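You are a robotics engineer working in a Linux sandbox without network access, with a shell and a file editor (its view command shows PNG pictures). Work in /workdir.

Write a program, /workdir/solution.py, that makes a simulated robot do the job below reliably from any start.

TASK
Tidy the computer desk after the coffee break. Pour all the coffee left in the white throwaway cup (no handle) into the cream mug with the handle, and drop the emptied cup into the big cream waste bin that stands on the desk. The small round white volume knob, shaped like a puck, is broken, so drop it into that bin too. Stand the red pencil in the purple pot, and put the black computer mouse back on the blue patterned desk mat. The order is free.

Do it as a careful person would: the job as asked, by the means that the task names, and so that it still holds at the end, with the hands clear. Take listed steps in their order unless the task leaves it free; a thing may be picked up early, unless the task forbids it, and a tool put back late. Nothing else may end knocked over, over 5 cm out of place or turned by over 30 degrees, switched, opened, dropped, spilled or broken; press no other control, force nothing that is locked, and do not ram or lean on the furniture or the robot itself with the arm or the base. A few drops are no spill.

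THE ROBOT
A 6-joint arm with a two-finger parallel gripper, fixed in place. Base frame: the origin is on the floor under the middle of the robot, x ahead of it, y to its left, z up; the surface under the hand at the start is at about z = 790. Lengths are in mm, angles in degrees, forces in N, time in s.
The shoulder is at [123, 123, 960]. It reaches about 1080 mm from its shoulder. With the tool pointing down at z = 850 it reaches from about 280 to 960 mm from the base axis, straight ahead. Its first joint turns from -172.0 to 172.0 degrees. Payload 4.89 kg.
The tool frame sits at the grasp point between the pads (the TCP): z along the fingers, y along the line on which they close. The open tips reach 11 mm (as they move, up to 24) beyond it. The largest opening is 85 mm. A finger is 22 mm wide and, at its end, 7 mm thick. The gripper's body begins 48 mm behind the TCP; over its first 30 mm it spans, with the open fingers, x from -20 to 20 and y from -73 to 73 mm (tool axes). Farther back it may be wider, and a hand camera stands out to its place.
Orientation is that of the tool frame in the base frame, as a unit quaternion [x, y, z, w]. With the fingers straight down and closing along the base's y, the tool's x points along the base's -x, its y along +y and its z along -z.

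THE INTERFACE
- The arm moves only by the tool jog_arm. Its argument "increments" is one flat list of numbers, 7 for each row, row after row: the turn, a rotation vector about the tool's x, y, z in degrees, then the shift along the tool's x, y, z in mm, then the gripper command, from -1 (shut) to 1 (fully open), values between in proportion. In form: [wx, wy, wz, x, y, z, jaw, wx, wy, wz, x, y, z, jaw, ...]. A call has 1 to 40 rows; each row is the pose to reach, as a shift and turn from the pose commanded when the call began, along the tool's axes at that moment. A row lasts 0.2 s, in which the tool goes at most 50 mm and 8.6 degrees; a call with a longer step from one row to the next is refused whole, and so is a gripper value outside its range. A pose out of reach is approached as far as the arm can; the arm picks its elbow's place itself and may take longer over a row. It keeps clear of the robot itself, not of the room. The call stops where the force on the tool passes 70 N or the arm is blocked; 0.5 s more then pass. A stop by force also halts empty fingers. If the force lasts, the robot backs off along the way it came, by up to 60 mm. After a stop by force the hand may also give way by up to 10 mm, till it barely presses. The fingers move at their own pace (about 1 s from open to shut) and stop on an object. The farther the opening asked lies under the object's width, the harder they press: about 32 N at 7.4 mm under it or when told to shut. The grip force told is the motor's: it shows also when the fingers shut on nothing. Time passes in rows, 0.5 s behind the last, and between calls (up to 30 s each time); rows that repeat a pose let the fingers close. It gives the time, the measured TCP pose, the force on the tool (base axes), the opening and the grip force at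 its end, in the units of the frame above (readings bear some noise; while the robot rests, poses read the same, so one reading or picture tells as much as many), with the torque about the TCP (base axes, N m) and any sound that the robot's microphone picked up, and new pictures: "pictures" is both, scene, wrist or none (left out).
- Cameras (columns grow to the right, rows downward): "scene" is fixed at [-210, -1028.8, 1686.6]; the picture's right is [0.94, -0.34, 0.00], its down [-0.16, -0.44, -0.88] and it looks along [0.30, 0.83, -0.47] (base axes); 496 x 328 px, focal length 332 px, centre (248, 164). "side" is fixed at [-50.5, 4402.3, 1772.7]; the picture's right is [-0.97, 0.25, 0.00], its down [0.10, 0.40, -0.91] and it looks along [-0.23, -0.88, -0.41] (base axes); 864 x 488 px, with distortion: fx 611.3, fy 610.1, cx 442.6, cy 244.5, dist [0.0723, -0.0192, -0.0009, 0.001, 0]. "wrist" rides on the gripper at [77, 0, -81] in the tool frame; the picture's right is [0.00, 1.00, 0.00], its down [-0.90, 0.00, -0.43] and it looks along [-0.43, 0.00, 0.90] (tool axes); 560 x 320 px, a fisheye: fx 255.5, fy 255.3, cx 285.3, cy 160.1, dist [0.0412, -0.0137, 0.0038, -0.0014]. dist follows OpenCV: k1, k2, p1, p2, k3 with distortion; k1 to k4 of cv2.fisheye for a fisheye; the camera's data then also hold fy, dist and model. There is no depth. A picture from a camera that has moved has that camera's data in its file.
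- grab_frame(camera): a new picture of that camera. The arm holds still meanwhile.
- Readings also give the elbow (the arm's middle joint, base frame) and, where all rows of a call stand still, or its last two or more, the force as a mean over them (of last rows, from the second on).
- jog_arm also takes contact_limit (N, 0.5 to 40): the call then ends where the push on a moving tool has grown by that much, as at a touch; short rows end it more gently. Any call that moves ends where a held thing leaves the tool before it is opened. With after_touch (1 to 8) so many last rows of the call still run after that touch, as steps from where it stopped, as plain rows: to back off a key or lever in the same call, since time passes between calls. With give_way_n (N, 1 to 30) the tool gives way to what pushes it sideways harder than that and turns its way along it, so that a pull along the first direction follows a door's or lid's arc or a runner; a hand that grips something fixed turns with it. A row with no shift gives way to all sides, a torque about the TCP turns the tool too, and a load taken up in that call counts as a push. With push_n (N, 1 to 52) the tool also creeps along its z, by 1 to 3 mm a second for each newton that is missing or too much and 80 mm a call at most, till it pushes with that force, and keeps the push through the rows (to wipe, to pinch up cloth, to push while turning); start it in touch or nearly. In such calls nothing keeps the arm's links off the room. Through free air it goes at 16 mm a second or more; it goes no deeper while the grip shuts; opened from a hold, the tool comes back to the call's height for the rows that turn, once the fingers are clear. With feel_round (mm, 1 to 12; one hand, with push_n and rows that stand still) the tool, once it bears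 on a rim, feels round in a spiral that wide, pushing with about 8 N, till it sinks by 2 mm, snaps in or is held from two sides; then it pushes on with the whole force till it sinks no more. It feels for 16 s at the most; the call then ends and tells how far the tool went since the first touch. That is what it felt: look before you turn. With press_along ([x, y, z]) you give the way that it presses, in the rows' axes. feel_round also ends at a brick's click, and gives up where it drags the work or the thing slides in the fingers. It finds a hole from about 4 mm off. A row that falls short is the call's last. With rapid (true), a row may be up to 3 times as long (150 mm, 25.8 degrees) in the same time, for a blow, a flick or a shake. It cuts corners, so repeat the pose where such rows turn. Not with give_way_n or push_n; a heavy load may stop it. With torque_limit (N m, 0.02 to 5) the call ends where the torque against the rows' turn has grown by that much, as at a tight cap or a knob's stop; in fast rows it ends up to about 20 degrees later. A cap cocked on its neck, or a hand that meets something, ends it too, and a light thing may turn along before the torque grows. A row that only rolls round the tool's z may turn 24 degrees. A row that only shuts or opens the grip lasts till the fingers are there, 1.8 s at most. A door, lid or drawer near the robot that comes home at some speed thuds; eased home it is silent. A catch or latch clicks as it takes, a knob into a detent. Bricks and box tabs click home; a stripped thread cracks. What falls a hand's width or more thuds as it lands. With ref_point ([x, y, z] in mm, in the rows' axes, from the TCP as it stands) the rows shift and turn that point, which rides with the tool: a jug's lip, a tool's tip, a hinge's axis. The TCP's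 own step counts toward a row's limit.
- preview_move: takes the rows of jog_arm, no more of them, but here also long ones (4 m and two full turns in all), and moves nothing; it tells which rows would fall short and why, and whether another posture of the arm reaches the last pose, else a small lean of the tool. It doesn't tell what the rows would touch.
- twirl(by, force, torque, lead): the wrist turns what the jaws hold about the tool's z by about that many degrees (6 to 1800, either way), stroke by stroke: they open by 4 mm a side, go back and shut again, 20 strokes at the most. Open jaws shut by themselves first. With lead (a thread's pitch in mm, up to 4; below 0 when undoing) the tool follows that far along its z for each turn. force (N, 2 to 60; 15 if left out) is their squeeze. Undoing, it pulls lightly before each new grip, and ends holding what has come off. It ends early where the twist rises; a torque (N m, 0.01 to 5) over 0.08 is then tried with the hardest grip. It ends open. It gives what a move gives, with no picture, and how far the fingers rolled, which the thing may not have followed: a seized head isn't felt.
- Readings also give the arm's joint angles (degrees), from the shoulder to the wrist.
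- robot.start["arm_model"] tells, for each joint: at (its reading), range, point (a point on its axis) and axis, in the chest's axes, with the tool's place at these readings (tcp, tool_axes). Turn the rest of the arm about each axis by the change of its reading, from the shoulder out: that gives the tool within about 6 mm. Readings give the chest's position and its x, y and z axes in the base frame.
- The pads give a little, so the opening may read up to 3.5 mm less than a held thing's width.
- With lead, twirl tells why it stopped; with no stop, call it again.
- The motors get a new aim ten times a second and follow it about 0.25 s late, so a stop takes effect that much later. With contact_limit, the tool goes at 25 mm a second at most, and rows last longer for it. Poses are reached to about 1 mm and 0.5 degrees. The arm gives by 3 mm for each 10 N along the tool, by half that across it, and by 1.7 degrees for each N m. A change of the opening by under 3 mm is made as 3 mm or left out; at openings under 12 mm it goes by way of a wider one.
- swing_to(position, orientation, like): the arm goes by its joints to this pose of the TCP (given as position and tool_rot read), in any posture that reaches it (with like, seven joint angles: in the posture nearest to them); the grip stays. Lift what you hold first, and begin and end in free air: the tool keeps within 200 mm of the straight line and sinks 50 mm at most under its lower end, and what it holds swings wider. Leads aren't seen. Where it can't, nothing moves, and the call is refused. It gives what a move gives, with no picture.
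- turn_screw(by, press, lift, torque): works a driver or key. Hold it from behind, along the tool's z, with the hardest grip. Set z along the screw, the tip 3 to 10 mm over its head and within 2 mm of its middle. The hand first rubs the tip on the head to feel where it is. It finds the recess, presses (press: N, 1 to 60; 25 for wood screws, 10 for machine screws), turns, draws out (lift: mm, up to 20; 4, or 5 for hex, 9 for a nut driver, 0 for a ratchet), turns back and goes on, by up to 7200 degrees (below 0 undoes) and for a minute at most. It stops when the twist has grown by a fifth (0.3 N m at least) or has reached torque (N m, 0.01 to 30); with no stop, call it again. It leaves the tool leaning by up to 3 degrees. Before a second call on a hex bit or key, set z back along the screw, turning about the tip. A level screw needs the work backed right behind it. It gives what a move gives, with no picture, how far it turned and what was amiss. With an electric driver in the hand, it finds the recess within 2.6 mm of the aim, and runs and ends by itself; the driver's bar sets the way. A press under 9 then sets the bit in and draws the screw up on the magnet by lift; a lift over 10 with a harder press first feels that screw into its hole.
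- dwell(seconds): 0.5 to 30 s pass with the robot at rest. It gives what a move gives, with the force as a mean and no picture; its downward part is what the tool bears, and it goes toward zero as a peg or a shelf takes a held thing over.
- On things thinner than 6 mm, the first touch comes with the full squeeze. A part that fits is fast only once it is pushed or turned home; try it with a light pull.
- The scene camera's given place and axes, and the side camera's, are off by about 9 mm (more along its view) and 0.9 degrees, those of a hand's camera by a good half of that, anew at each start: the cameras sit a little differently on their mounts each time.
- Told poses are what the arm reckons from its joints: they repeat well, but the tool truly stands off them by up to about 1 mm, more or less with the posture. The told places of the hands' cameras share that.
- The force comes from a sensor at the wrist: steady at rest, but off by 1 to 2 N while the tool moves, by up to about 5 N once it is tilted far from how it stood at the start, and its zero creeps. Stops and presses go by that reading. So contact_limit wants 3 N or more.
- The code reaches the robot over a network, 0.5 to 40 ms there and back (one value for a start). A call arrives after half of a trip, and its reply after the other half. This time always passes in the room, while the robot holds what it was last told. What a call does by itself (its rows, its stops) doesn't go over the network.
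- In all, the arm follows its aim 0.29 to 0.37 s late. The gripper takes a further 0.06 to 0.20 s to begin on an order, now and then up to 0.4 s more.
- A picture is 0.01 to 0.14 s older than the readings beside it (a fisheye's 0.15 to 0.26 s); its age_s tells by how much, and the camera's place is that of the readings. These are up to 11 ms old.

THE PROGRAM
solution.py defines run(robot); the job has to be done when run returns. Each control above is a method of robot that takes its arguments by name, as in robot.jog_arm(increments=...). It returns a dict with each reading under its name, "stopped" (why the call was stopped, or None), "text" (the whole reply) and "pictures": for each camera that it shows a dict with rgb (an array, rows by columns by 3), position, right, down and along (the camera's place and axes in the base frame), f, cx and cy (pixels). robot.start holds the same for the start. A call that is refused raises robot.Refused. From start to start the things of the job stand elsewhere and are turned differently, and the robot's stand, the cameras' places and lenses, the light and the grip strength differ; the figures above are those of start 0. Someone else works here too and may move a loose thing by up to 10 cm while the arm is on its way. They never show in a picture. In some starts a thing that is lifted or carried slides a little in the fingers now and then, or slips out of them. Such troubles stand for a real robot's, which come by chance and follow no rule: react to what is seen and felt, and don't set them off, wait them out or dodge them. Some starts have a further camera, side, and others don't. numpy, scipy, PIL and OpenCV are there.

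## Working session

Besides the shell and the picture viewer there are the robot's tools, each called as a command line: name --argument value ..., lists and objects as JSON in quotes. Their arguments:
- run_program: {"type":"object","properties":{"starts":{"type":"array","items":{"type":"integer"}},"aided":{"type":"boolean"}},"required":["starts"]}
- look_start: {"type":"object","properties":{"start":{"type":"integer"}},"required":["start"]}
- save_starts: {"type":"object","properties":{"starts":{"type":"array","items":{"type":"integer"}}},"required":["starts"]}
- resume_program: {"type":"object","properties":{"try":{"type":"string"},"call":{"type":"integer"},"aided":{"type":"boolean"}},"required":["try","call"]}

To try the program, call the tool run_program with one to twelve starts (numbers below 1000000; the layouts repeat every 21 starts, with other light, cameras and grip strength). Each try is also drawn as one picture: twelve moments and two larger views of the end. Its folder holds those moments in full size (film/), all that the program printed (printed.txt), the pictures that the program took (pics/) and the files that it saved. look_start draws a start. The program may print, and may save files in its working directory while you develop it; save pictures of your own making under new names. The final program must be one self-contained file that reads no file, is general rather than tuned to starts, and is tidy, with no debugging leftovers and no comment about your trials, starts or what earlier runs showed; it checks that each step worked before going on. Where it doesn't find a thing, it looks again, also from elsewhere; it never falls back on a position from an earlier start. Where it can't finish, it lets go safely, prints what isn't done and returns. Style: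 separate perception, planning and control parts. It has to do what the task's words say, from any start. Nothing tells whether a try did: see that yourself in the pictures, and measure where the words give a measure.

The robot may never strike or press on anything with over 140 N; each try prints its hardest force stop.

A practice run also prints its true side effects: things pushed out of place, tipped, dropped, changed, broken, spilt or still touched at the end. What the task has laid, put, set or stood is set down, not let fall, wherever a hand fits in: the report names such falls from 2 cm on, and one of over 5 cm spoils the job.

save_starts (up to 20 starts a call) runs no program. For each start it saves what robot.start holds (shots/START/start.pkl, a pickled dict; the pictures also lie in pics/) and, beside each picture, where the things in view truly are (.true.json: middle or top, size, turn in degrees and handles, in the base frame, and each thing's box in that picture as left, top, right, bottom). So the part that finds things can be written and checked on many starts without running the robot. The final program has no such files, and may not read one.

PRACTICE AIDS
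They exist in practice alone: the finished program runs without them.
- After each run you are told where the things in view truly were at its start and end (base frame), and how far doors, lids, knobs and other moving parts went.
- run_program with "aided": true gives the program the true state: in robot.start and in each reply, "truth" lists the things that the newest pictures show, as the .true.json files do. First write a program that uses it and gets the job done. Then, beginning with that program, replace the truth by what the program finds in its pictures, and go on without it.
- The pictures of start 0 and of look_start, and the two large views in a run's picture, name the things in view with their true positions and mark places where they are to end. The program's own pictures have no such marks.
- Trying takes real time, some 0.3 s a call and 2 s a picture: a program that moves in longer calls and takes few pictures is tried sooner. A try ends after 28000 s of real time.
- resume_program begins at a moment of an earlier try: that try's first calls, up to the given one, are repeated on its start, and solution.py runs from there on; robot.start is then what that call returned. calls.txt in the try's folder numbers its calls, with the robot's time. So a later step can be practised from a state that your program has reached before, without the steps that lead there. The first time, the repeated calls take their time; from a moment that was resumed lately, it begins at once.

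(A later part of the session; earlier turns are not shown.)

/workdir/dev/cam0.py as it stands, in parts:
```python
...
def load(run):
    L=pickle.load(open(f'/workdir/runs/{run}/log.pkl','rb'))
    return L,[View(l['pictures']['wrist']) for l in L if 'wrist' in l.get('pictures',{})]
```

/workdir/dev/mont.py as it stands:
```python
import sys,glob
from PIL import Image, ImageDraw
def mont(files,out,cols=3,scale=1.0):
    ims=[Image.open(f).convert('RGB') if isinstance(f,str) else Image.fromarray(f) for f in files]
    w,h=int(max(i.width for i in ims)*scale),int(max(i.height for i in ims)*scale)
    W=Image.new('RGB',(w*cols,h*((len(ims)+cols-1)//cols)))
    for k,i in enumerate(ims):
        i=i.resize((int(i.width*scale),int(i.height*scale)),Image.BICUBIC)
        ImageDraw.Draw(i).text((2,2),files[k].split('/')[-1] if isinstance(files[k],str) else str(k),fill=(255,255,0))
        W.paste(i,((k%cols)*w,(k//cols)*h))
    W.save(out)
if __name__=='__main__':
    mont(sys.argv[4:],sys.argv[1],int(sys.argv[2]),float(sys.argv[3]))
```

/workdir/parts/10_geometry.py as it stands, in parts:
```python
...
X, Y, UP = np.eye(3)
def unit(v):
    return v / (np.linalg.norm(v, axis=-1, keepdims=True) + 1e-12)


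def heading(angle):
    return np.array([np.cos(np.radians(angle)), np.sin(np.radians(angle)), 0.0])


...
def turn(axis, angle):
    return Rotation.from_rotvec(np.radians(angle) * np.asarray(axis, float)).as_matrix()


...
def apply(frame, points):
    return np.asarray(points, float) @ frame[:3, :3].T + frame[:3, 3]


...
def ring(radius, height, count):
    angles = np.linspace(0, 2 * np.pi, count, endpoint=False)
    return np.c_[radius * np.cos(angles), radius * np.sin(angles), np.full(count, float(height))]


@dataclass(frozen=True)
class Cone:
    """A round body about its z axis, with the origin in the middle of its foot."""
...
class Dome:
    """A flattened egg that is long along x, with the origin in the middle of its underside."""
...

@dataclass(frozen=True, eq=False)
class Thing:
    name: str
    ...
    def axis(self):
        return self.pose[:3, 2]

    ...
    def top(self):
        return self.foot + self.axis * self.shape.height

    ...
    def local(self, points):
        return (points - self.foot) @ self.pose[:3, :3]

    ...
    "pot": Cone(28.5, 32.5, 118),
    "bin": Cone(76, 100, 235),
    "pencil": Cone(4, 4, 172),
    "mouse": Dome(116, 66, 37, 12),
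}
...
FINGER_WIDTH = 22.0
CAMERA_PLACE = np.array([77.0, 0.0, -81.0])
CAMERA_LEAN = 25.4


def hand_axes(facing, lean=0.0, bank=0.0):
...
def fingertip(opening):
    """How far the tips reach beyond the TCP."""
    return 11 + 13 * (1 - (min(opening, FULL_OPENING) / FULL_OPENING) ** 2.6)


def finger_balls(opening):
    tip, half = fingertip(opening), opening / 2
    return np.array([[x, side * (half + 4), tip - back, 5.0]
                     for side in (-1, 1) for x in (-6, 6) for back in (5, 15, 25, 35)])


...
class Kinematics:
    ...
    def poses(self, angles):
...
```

View /workdir/view/a.png

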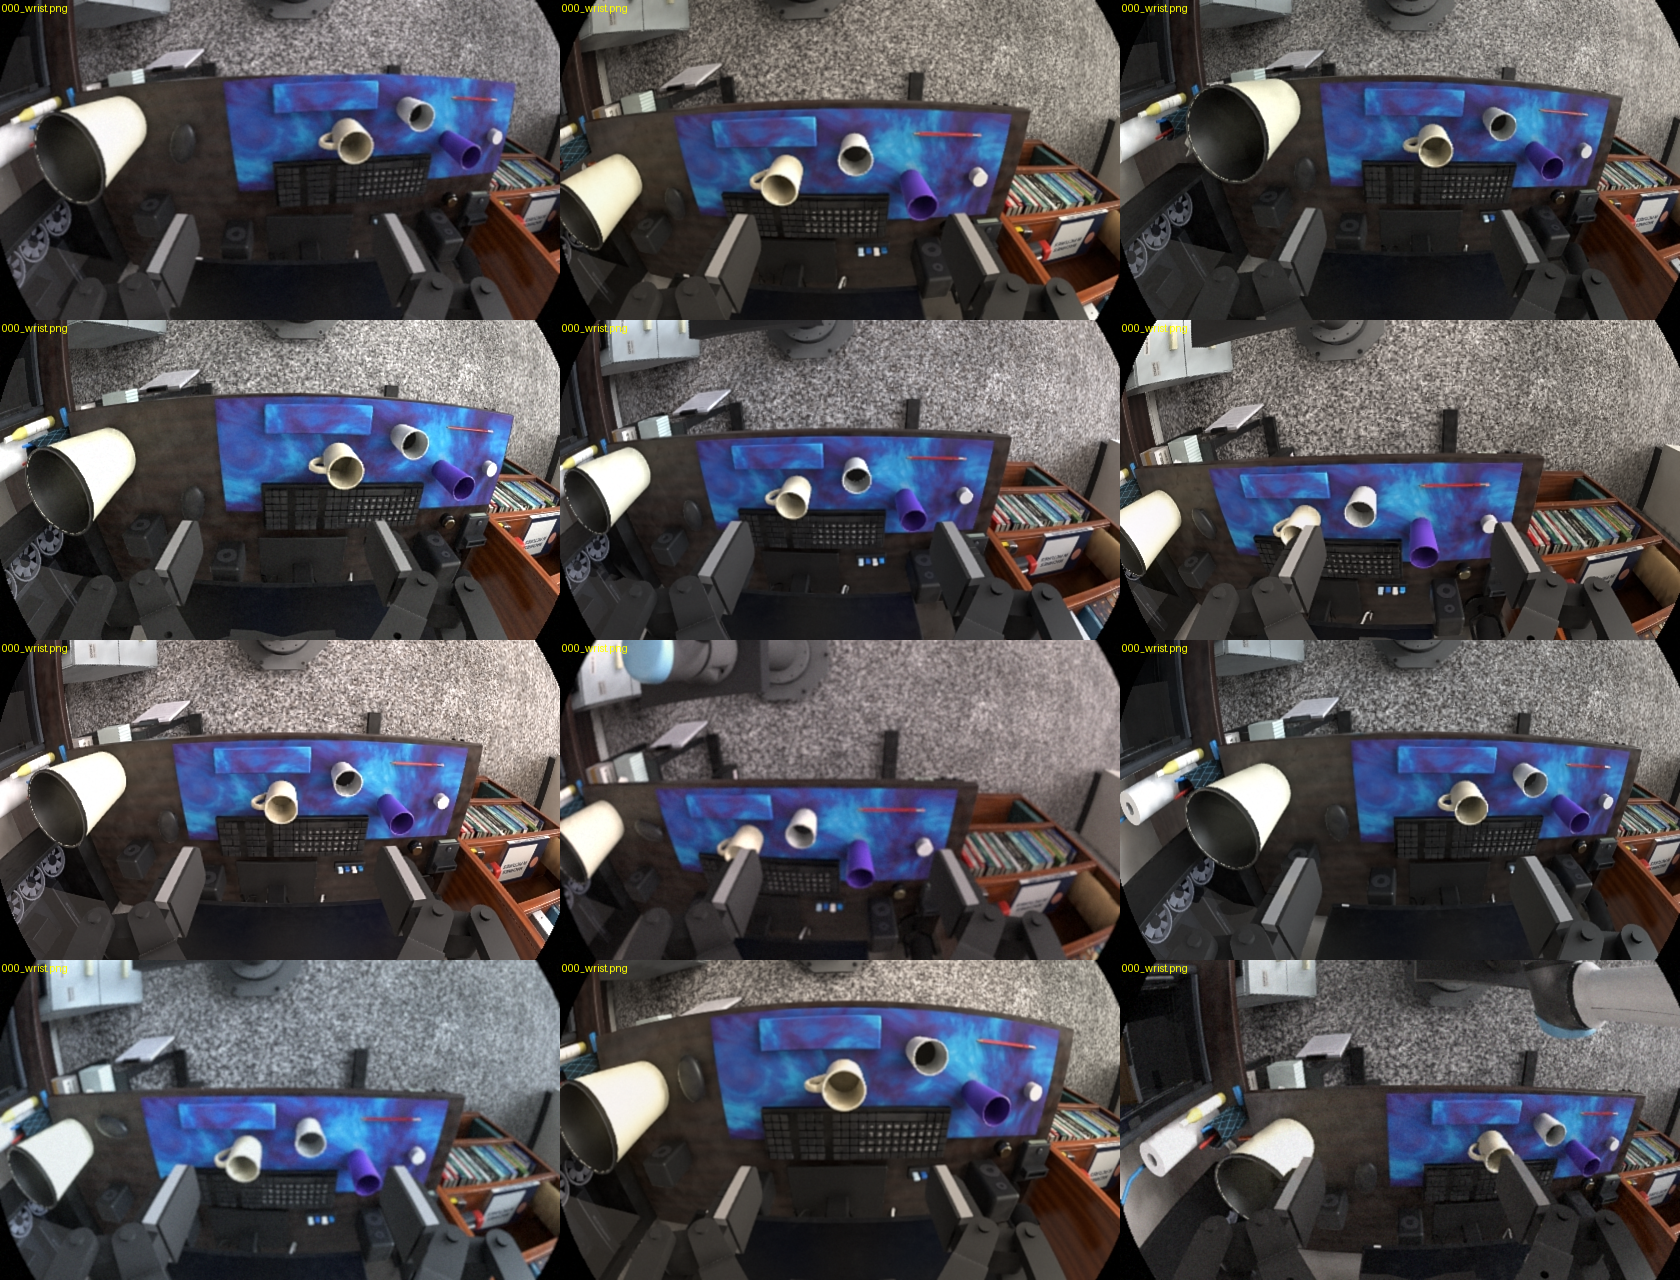

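View /workdir/view/b.png

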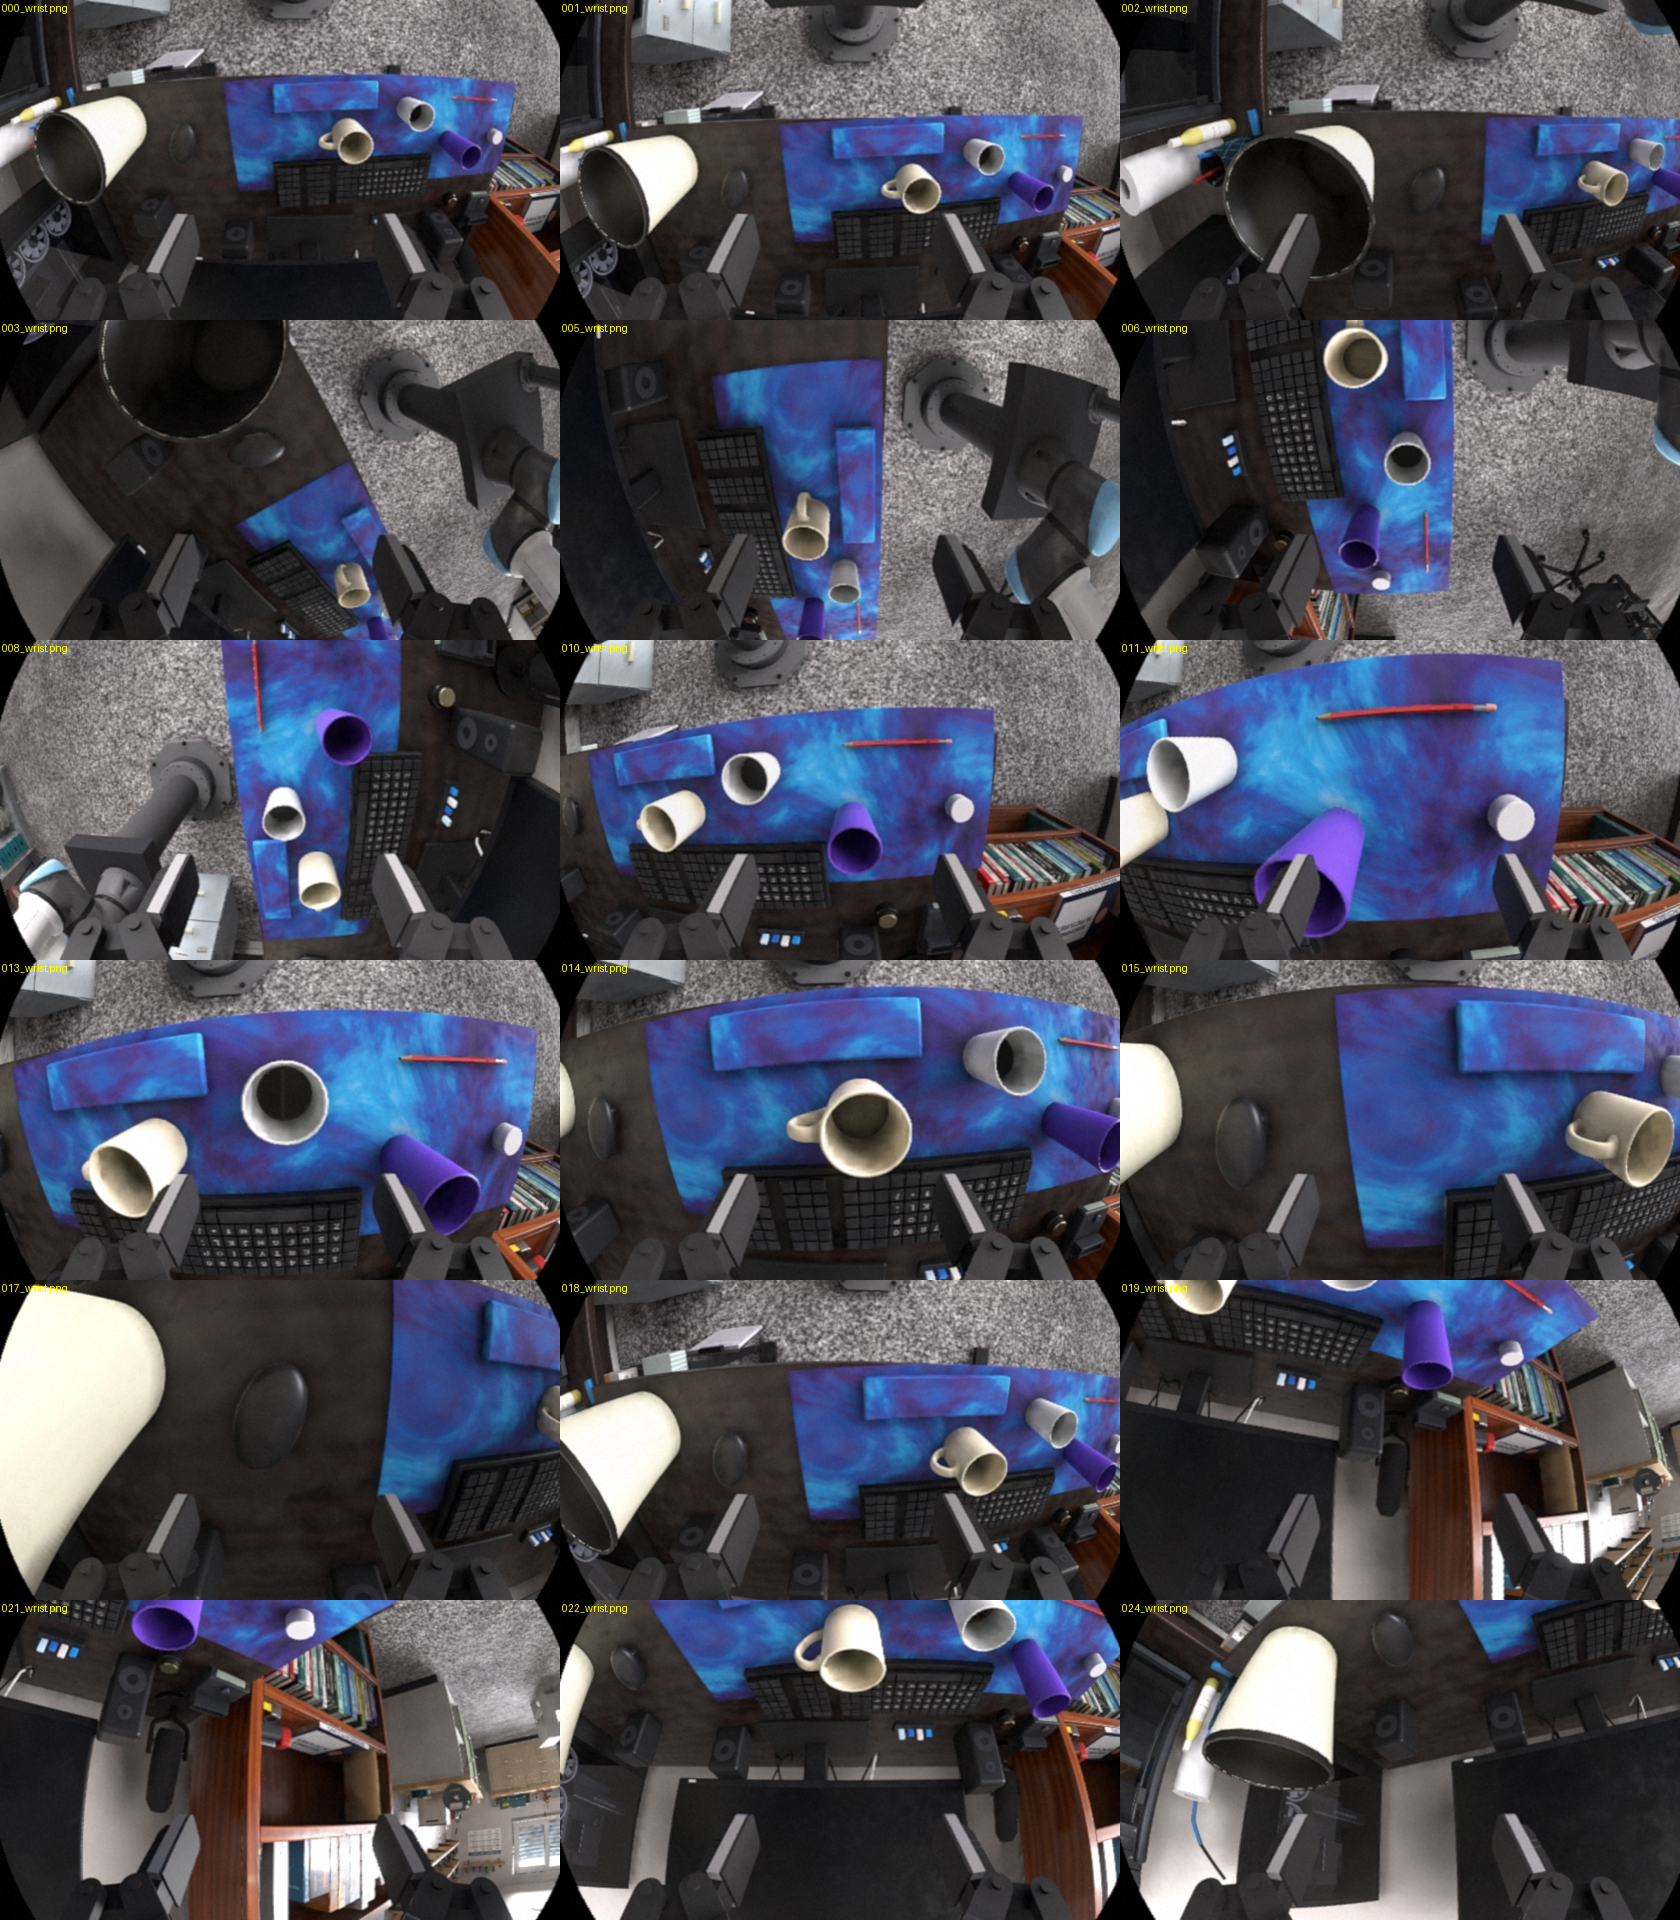

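```bash
cd /workdir; python3 dev/mont.py view/a.png 4 0.85 $(ls runs/011_start2/pics/*wrist.png | sed -n 7,30p); python3 dev/mont.py view/b.png 4 0.85 $(ls runs/011_start2/pics/*wrist.png | sed -n 31,54p); python3 -c "
import json
for t in json.load(open('shots/3/pics/000_wrist.true.json')): print(t)" | cut -c1-300 | head -30
```

```text
time_s
things
```

View /workdir/view/a.png

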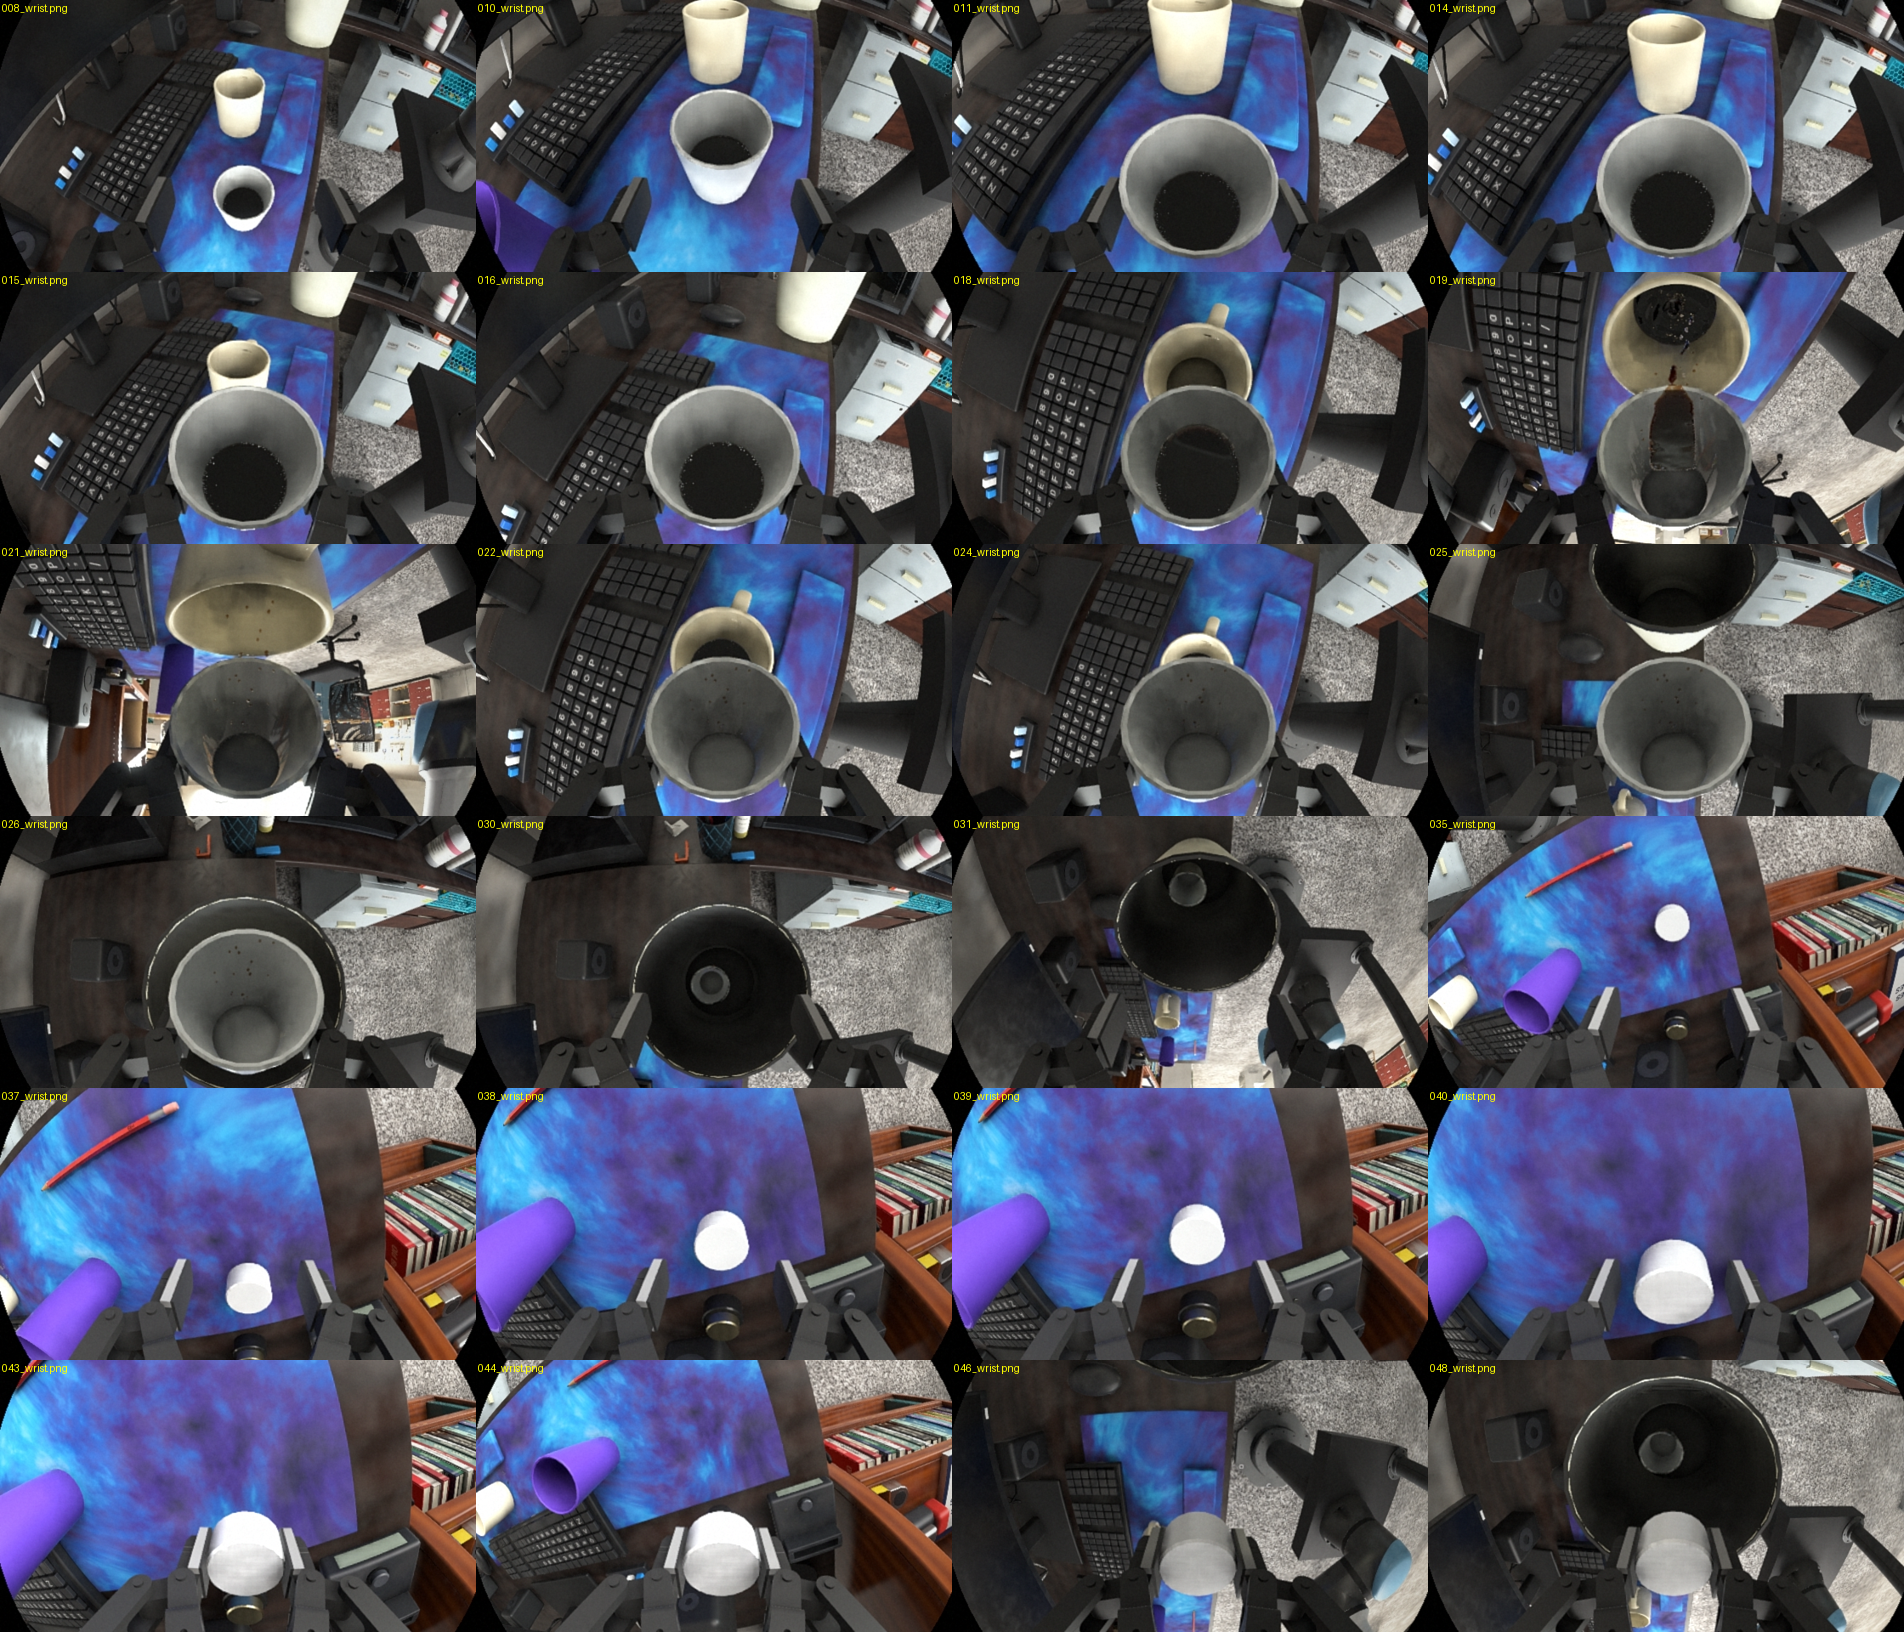

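View /workdir/view/b.png

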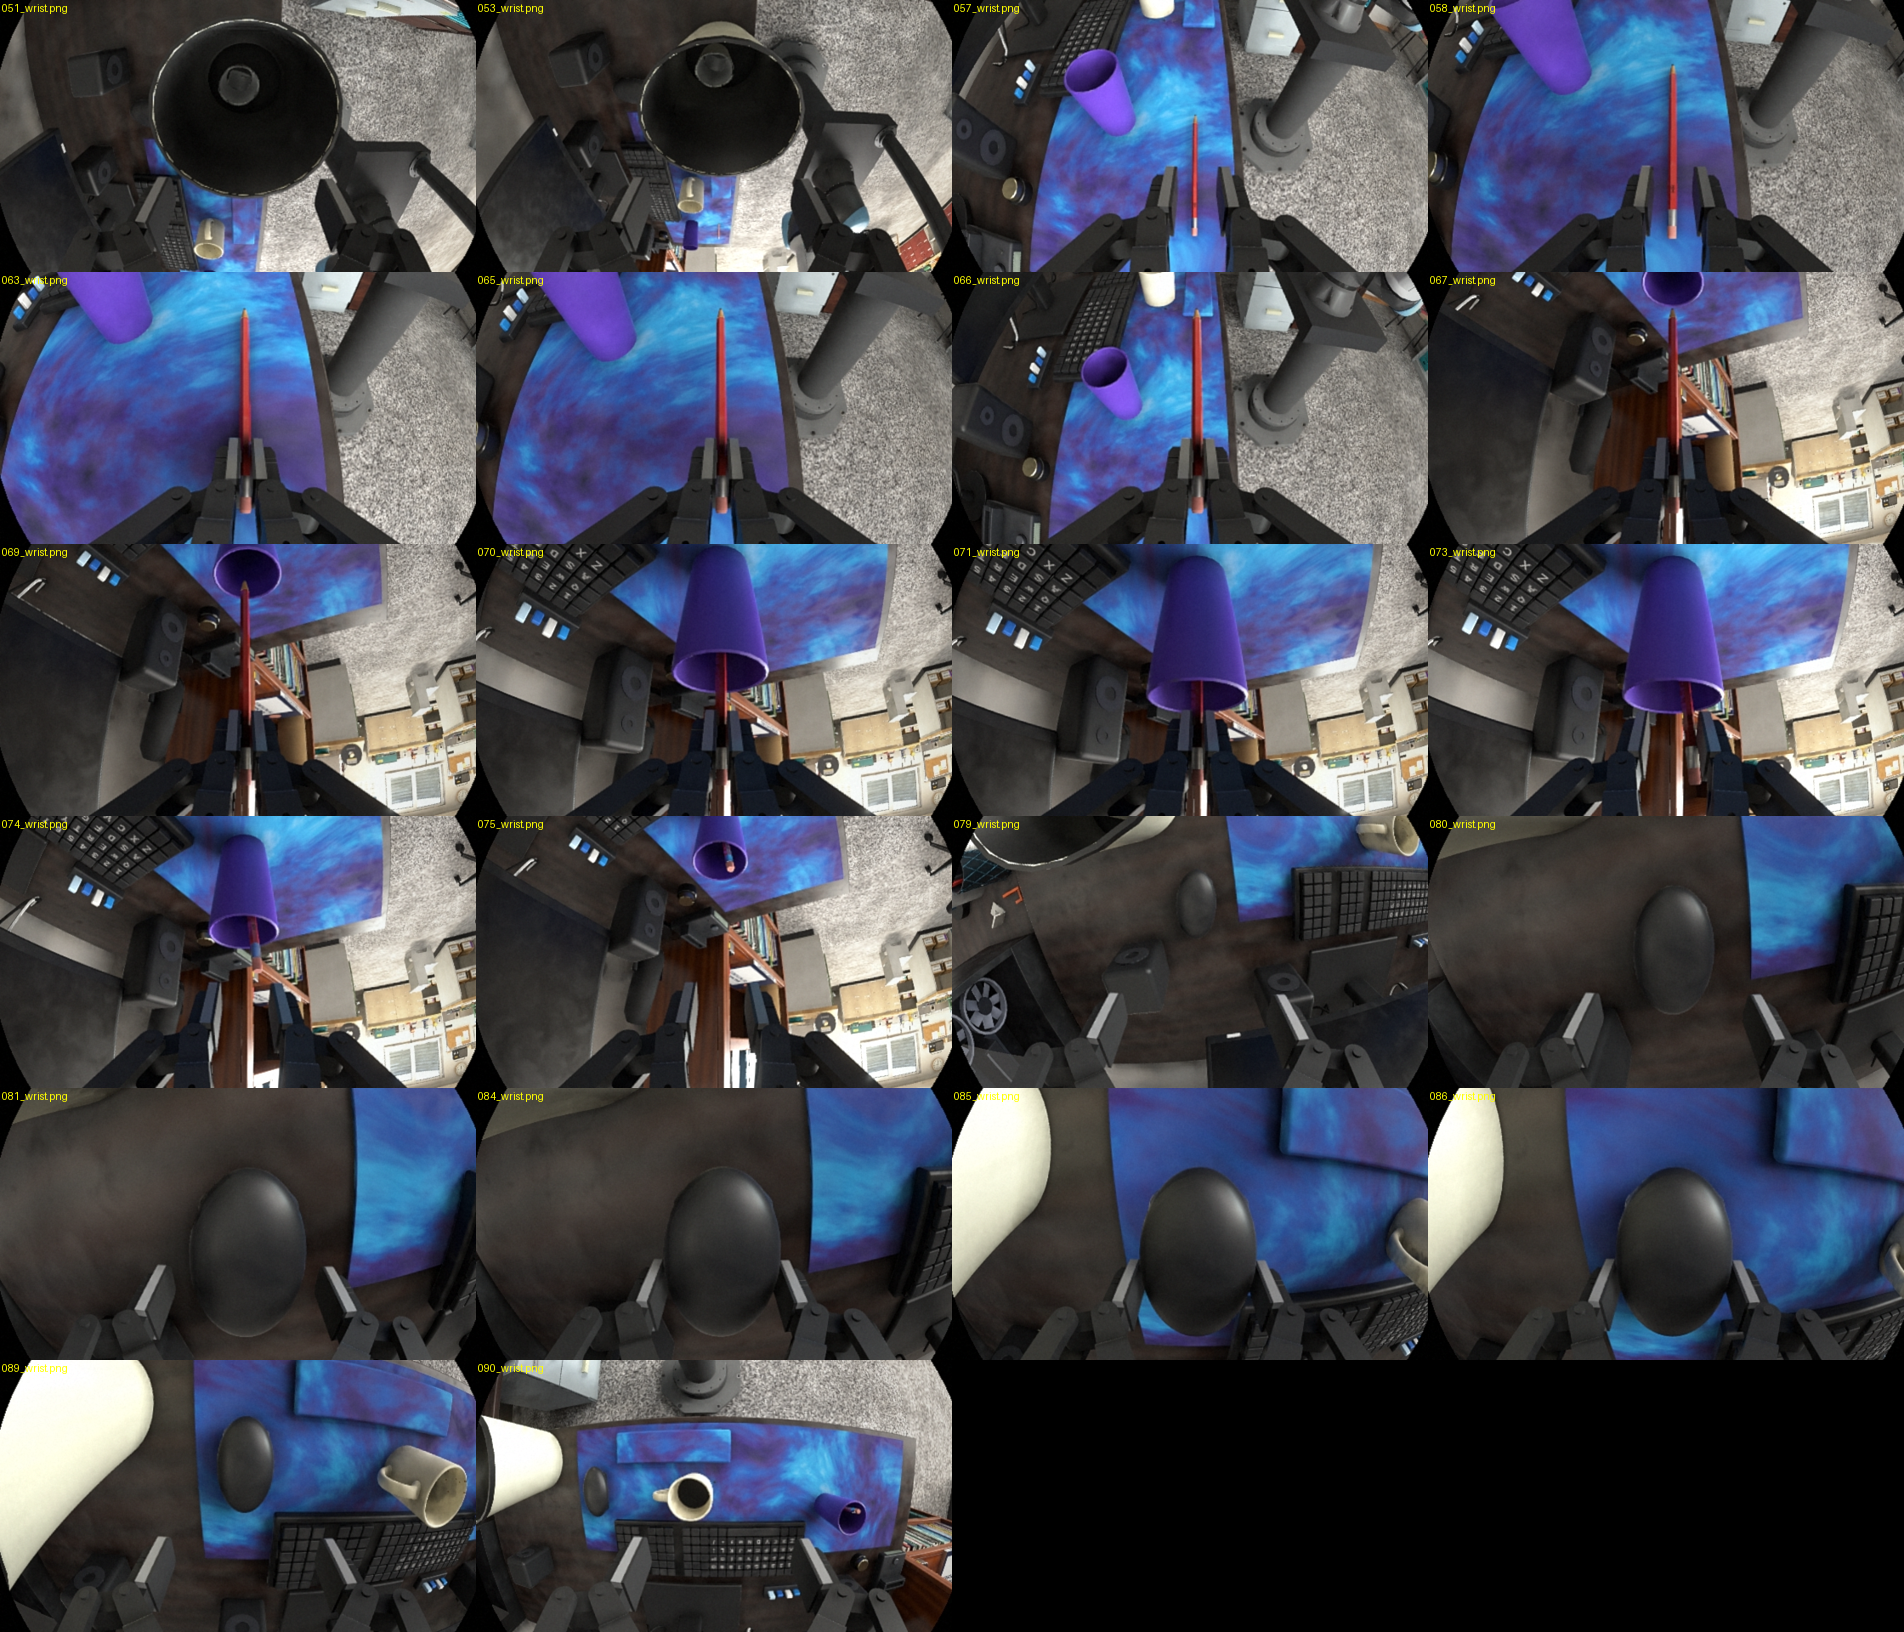

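```bash
cd /workdir; python3 - <<'E'
import re
s=open('parts/10_geometry.py').read()
old=s[s.index('@dataclass(frozen=True)\nclass Cone'):s.index('@dataclass(frozen=True, eq=False)\nclass Thing')]
new='''# Each shape has its origin in the middle of its underside. `outline` gives, for N eyes, closed
# lines that run anticlockwise round what the eye sees; `balls` and `distance` are for clearances.

@dataclass(frozen=True)
class Cone:
    """A round body about its z axis. With `wall_only`, its outline leaves out the mouth."""
    foot: float
    top: float
    height: float
    wall_only: bool = False

    def radius(self, level):
        return self.foot + (self.top - self.foot) * level / self.height

    def outline(self, eyes, steps):
        flat, eye_level = np.hypot(eyes[:, :1], eyes[:, 1:2]) + 1e-9, eyes[:, 2:]
        half = np.arccos(np.clip(self.radius(eye_level) / flat, -1, 1))
        share = np.arange(steps) / steps
        near, far = half * (2 * share - 1), half + 2 * (np.pi - half) * share
        sees_mouth = (eye_level > self.height) & (not self.wall_only)
        angles = np.hstack([np.where(eye_level < 0, -far, near), half + 0 * share,
                            np.where(sees_mouth, far, -near), -half + 0 * share])
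        angles = angles + np.arctan2(eyes[:, 1:2], eyes[:, :1])
        levels = self.height * np.where(half > 0, np.r_[0 * share, share, 1 + 0 * share, 1 - share], 1)
        radii = self.radius(levels)
        return np.stack([radii * np.cos(angles), radii * np.sin(angles), levels], -1)

    @cached_property
    def balls(self):
        if self.top < 10:
            return np.array([[0, 0, z, self.top] for z in np.linspace(0, self.height, 16)])
        rings = [ring(self.radius(z) - 4, z, 12) for z in np.linspace(4, self.height - 4, 5)]
        return np.c_[np.vstack(rings), np.full(60, 4.0)]

    def distance(self, points):
        """From points to the wall; the top counts as open."""
        offset = np.stack([np.hypot(points[..., 0], points[..., 1]) - self.foot, points[..., 2]], -1)
        wall = np.array([self.top - self.foot, self.height])
        along = np.clip(offset @ wall / (wall @ wall), 0, 1)
        return np.linalg.norm(offset - along[..., None] * wall, axis=-1)


@dataclass(frozen=True)
class Egg:
    """An ellipsoid that is long along x."""
    length: float
    width: float
    height: float

    def outline(self, eyes, steps):
        half = np.array([self.length, self.width, self.height]) / 2
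        eyes = eyes / half - UP
        inverse = 1 / (eyes ** 2).sum(1, keepdims=True)
        first = unit(np.cross(eyes, X))
        second = np.cross(unit(eyes), first)
        circle = ring(1, 0, 4 * steps)
        rim = circle[:, :1] * first[:, None] + circle[:, 1:2] * second[:, None]
        return ((eyes * inverse)[:, None] + np.sqrt(np.maximum(1 - inverse, 0))[:, None] * rim + UP) * half

    @cached_property
    def balls(self):
        radius = self.height / 2
        spots = ring(1, radius, 12) * [self.length / 2 - radius, self.width / 2 - radius, 1]
        return np.c_[spots, np.full(12, radius)]

    def distance(self, points):
        offsets = points[..., None, :] - self.balls[:, :3]
        return (np.linalg.norm(offsets, axis=-1) - self.balls[:, 3]).min(-1)


@dataclass(frozen=True)
class Block:
    """A box; its outline is that of its top."""
    length: float
    width: float
    height: float

    def outline(self, eyes, steps):
        corners = np.array([[1, -1, 2], [1, 1, 2], [-1, 1, 2], [-1, -1, 2], [1, -1, 2]]) / 2
        line = np.vstack([np.linspace(a, b, steps, endpoint=False) for a, b in zip(corners, corners[1:])])
        return np.tile(line * [self.length, self.width, self.height], (len(eyes), 1, 1))

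    def distance(self, points):
        half = np.array([self.length, self.width, self.height]) / 2
        outside = np.abs(points - half * UP) - half
        return np.linalg.norm(np.maximum(outside, 0), axis=-1) + np.minimum(outside.max(-1), 0)


'''
s=s.replace(old,new)
s=s.replace('"bin": Cone(76, 100, 235),','"bin": Cone(76, 100, 235),').replace('Dome(116, 66, 37, 12)','Egg(116, 66, 37)')
open('parts/10_geometry.py','w').write(s)
E
cat > parts/20_perception.py <<'E'


# --------------------------------------------------------------------------------------------------
# Perception
# --------------------------------------------------------------------------------------------------

def blueness(r, g, b):
    return 2.5 * (b - (r + g) / 2) / (b + (r + g) / 2 + 20)


def paleness(r, g, b):
    return np.clip(np.log(r + g + 20) - 1.5 * np.maximum(np.log((b + 5) / (r + 5)), 0), 4.0, 5.8) - 4.0


def purpleness(r, g, b):
    return np.log((b + 4) / (g + 4)) + 2 * np.clip(np.log((r + 4) / (g + 4)), -0.2, 0.15)


def redness(r, g, b):
    return 4 * np.maximum((r - g - 0.3 * np.maximum(b - g, 0)) / (r + g + b + 30), 0)


def greyness(r, g, b):
    """High on neutral black; lower on the brown desk and on the blue mat."""
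    warmth = np.log((cv2.GaussianBlur(r, (0, 0), 1.2) + 3) / (cv2.GaussianBlur(b, (0, 0), 1.2) + 3))
    return -6 * np.minimum(np.where(warmth > -0.15, warmth, -0.3 - warmth), 0.35)


COLOURS = {"mat": blueness, "bin": paleness, "mug": paleness, "cup": paleness, "knob": paleness,
           "pot": purpleness, "pencil": redness, "mouse": greyness}


class View:
    """One picture of the wrist camera with its fisheye model. `mount` corrects the told pose."""

    def __init__(self, picture, opening):
        self.rgb = np.asarray(picture["rgb"])
        axes = Rotation.from_matrix(np.c_[picture["right"], picture["down"], picture["along"]])
        self.told = pose(picture["position"], axes.as_matrix())
        self.focal = np.array([picture["f"], picture["fy"]])
        self.centre = np.array([picture["cx"], picture["cy"]])
        self.lens = np.r_[np.array(picture["dist"])[::-1], 1]
        self.opening = opening
        self.mount = np.eye(4)
        self.colours = {}

    @property
    def pose(self):
        return self.told @ self.mount

    @property
    def eye(self):
        return self.pose[:3, 3]

    def _bend(self, angle):
        return angle * np.polyval(self.lens, angle ** 2)

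    def _pixels(self, local):
        off_axis = np.hypot(local[..., 0], local[..., 1]) + 1e-9
        angle = np.minimum(np.arctan2(off_axis, local[..., 2]), 1.5)
        return self.centre + self.focal * local[..., :2] * (self._bend(angle) / off_axis)[..., None]

    def project(self, points):
        return self._pixels((points - self.eye) @ self.pose[:3, :3])

    def sight_lines(self, pixels):
        """Unit vectors in the camera's own axes."""
        flat = (pixels - self.centre) / self.focal
        angles = np.linspace(0, 1.5, 600)
        angle = np.interp(np.linalg.norm(flat, axis=-1), self._bend(angles), angles)[..., None]
        return np.concatenate([unit(flat) * np.sin(angle), np.cos(angle)], -1)

    @cached_property
    def blind(self):
        """The pixels that show the hand itself or lie outside the lens's circle."""
        rows, columns = np.indices(self.rgb.shape[:2])
        mask = np.hypot(columns - self.centre[0], rows - self.centre[1]) > 1.1 * self.focal[0]
        mask = mask.astype(np.uint8)
        to_camera = np.linalg.inv(CAMERA)
        for corners in finger_boxes(self.opening):
            cv2.fillConvexPoly(mask, cv2.convexHull(self._pixels(apply(to_camera, corners)).astype(np.int32)), 1)
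        return mask > 0

    def covered(self, things, margin):
        """The pixels within the outlines of things."""
        mask = np.zeros(self.rgb.shape[:2], np.uint8)
        for thing in things:
            line = apply(thing.pose, thing.shape.outline(thing.local(self.eye)[None], 16)[0])
            if ((line - self.eye) @ self.pose[:3, 2]).min() > 0:
                pixels = [np.round(self.project(line)).astype(np.int32)]
                cv2.fillPoly(mask, pixels, 1)
                cv2.polylines(mask, pixels, True, 1, 2 * margin + 1)
        return mask > 0

    def layer(self, colour, others=()):
        if colour not in self.colours:
            self.colours[colour] = colour(*cv2.split(self.rgb.astype(np.float32)))
        return Layer(self, np.where(self.blind | self.covered(others, 2), np.nan, self.colours[colour]))


@dataclass
class Layer:
    """How much each pixel of a view has a certain colour; NaN where that is hidden."""
    view: View
    values: np.ndarray

    def at(self, points):
        pixels = self.view.project(points.reshape(-1, 3))
        values = ndimage.map_coordinates(self.values, pixels.T[::-1], order=1, cval=np.nan)
        return values.reshape(points.shape[:-1])

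    def across_outline(self, shape, poses, steps, offsets):
        """Samples across the outline of a shape in N poses, at offsets in pixels from inside to
        outside. Also gives the outline's points, its outward steps of a pixel and its lengths."""
        eye = self.view.eye
        eyes = np.einsum("nij,ni->nj", poses[:, :3, :3], eye - poses[:, :3, 3])
        line = shape.outline(eyes, steps) @ poses[:, :3, :3].transpose(0, 2, 1) + poses[:, None, :3, 3]
        following = np.roll(line, -1, axis=1)
        points = (line + following) / 2
        pixel = np.linalg.norm(eye - points, axis=-1, keepdims=True) / self.view.focal[0]
        outward = np.cross(following - line, unit(eye - points))
        lengths = np.linalg.norm(outward / pixel, axis=-1)
        outward = unit(outward) * pixel
        return self.at(points[:, :, None] + outward[:, :, None] * offsets[:, None]), points, outward, lengths
E
python3 - <<'E'
s=open('/workdir/parts/10_geometry.py').read()
s=s.replace('''CAMERA_PLACE = np.array([77.0, 0.0, -81.0])
CAMERA_LEAN = 25.4
''','''CAMERA_LEAN = 25.4
CAMERA = pose([77, 0, -81], turn(Y, -CAMERA_LEAN) @ turn(UP, 90))
''')
s=s.replace('''def finger_balls(opening):''','''def finger_boxes(opening):
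    """The corners of boxes round the fingers and their links."""
    tip, half = fingertip(opening), opening / 2
    boxes = [((-12.5, 12.5), (half - 1.5, half + 10), (tip - 45, tip + 2)),
             ((-17, 17), (half - 2, half + 30), (tip - 90, tip - 33)),
             ((-17, 17), (half, 75), (tip - 90, tip - 62))]
    return [np.array(list(product(*box))) * [1, side, 1] for box in boxes for side in (-1, 1)]


def finger_balls(opening):''')
open('/workdir/parts/10_geometry.py','w').write(s)
E
cat > dev/lib.py <<'E'
import glob,pickle,sys,time,json
import numpy as np, cv2
sys.path.insert(0,'/workdir/dev')
from mont import mont
def source(upto='99'):
    return ''.join(open(f).read() for f in sorted(glob.glob('/workdir/parts/*.py')) if f.split('/')[-1][:2]<=upto)
import types
S=types.ModuleType('S'); sys.modules['S']=S
open('/tmp/S.py','w').write(source())
exec(compile(source(),'/tmp/S.py','exec'),S.__dict__)
def log(run):
    return pickle.load(open(glob.glob(f'/workdir/runs/{run}*/log.pkl')[0],'rb'))
def views(L):
    V=[];w=85
    for l in L:
        w=l.get('width',w)
        if 'wrist' in l.get('pictures',{}):
            v=S.View(l['pictures']['wrist'],w); v.reply=l; V.append(v)
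    return V
TN={'mixing cup':'cup','mug':'mug','volume knob':'knob','pencil':'pencil','printed pot':'pot','computer mouse':'mouse','cream waste bin':'bin','desk mat':'mat'}
def truth(items):
    T={}
    for t in items:
        n=TN.get(t['name'])
        if not n: continue
        c=np.array(t.get('centre',t.get('top')),float)
        if n=='mug': c=c-19*S.heading(t['yaw'])
        T[n]=dict(c=c,yaw=t['yaw']+(90 if n=='mouse' else 0),tilt=t.get('tilt',0),raw=t)
    return T
def draw(v,things,col=(0,255,0),k=2,img=None):
    im=cv2.resize(v.rgb,None,fx=k,fy=k,interpolation=cv2.INTER_CUBIC) if img is None else img
    for t in things:
        line=S.apply(t.pose,t.shape.outline(t.local(v.eye)[None],16)[0])
        for p in (v.project(line)+.5)*k-.5:
            if np.isfinite(p).all() and abs(p).max()<5000: cv2.circle(im,(int(round(p[0])),int(round(p[1]))),1,col,-1)
    return im
E
python3 - <<'E'
import sys; sys.path.insert(0,'/workdir/dev')
from lib import *
print(np.round(S.CAMERA,2))
V=views(log('009'))+[views(log('011'))[k] for k in (10,27)]
ims=[]
for v in V:
    im=np.clip(v.rgb*1.6,0,255).astype(np.uint8); e=v.blind^cv2.erode(v.blind.astype(np.uint8),np.ones((3,3))).astype(bool); im[e]=(255,0,0); ims.append(im)
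mont(ims[:9],'/workdir/view/a.png',3,1)
E
```

```text
[[  0.    -0.9   -0.43  77.  ]
 [  1.     0.     0.     0.  ]
 [  0.    -0.43   0.9  -81.  ]
 [  0.     0.     0.     1.  ]]
```

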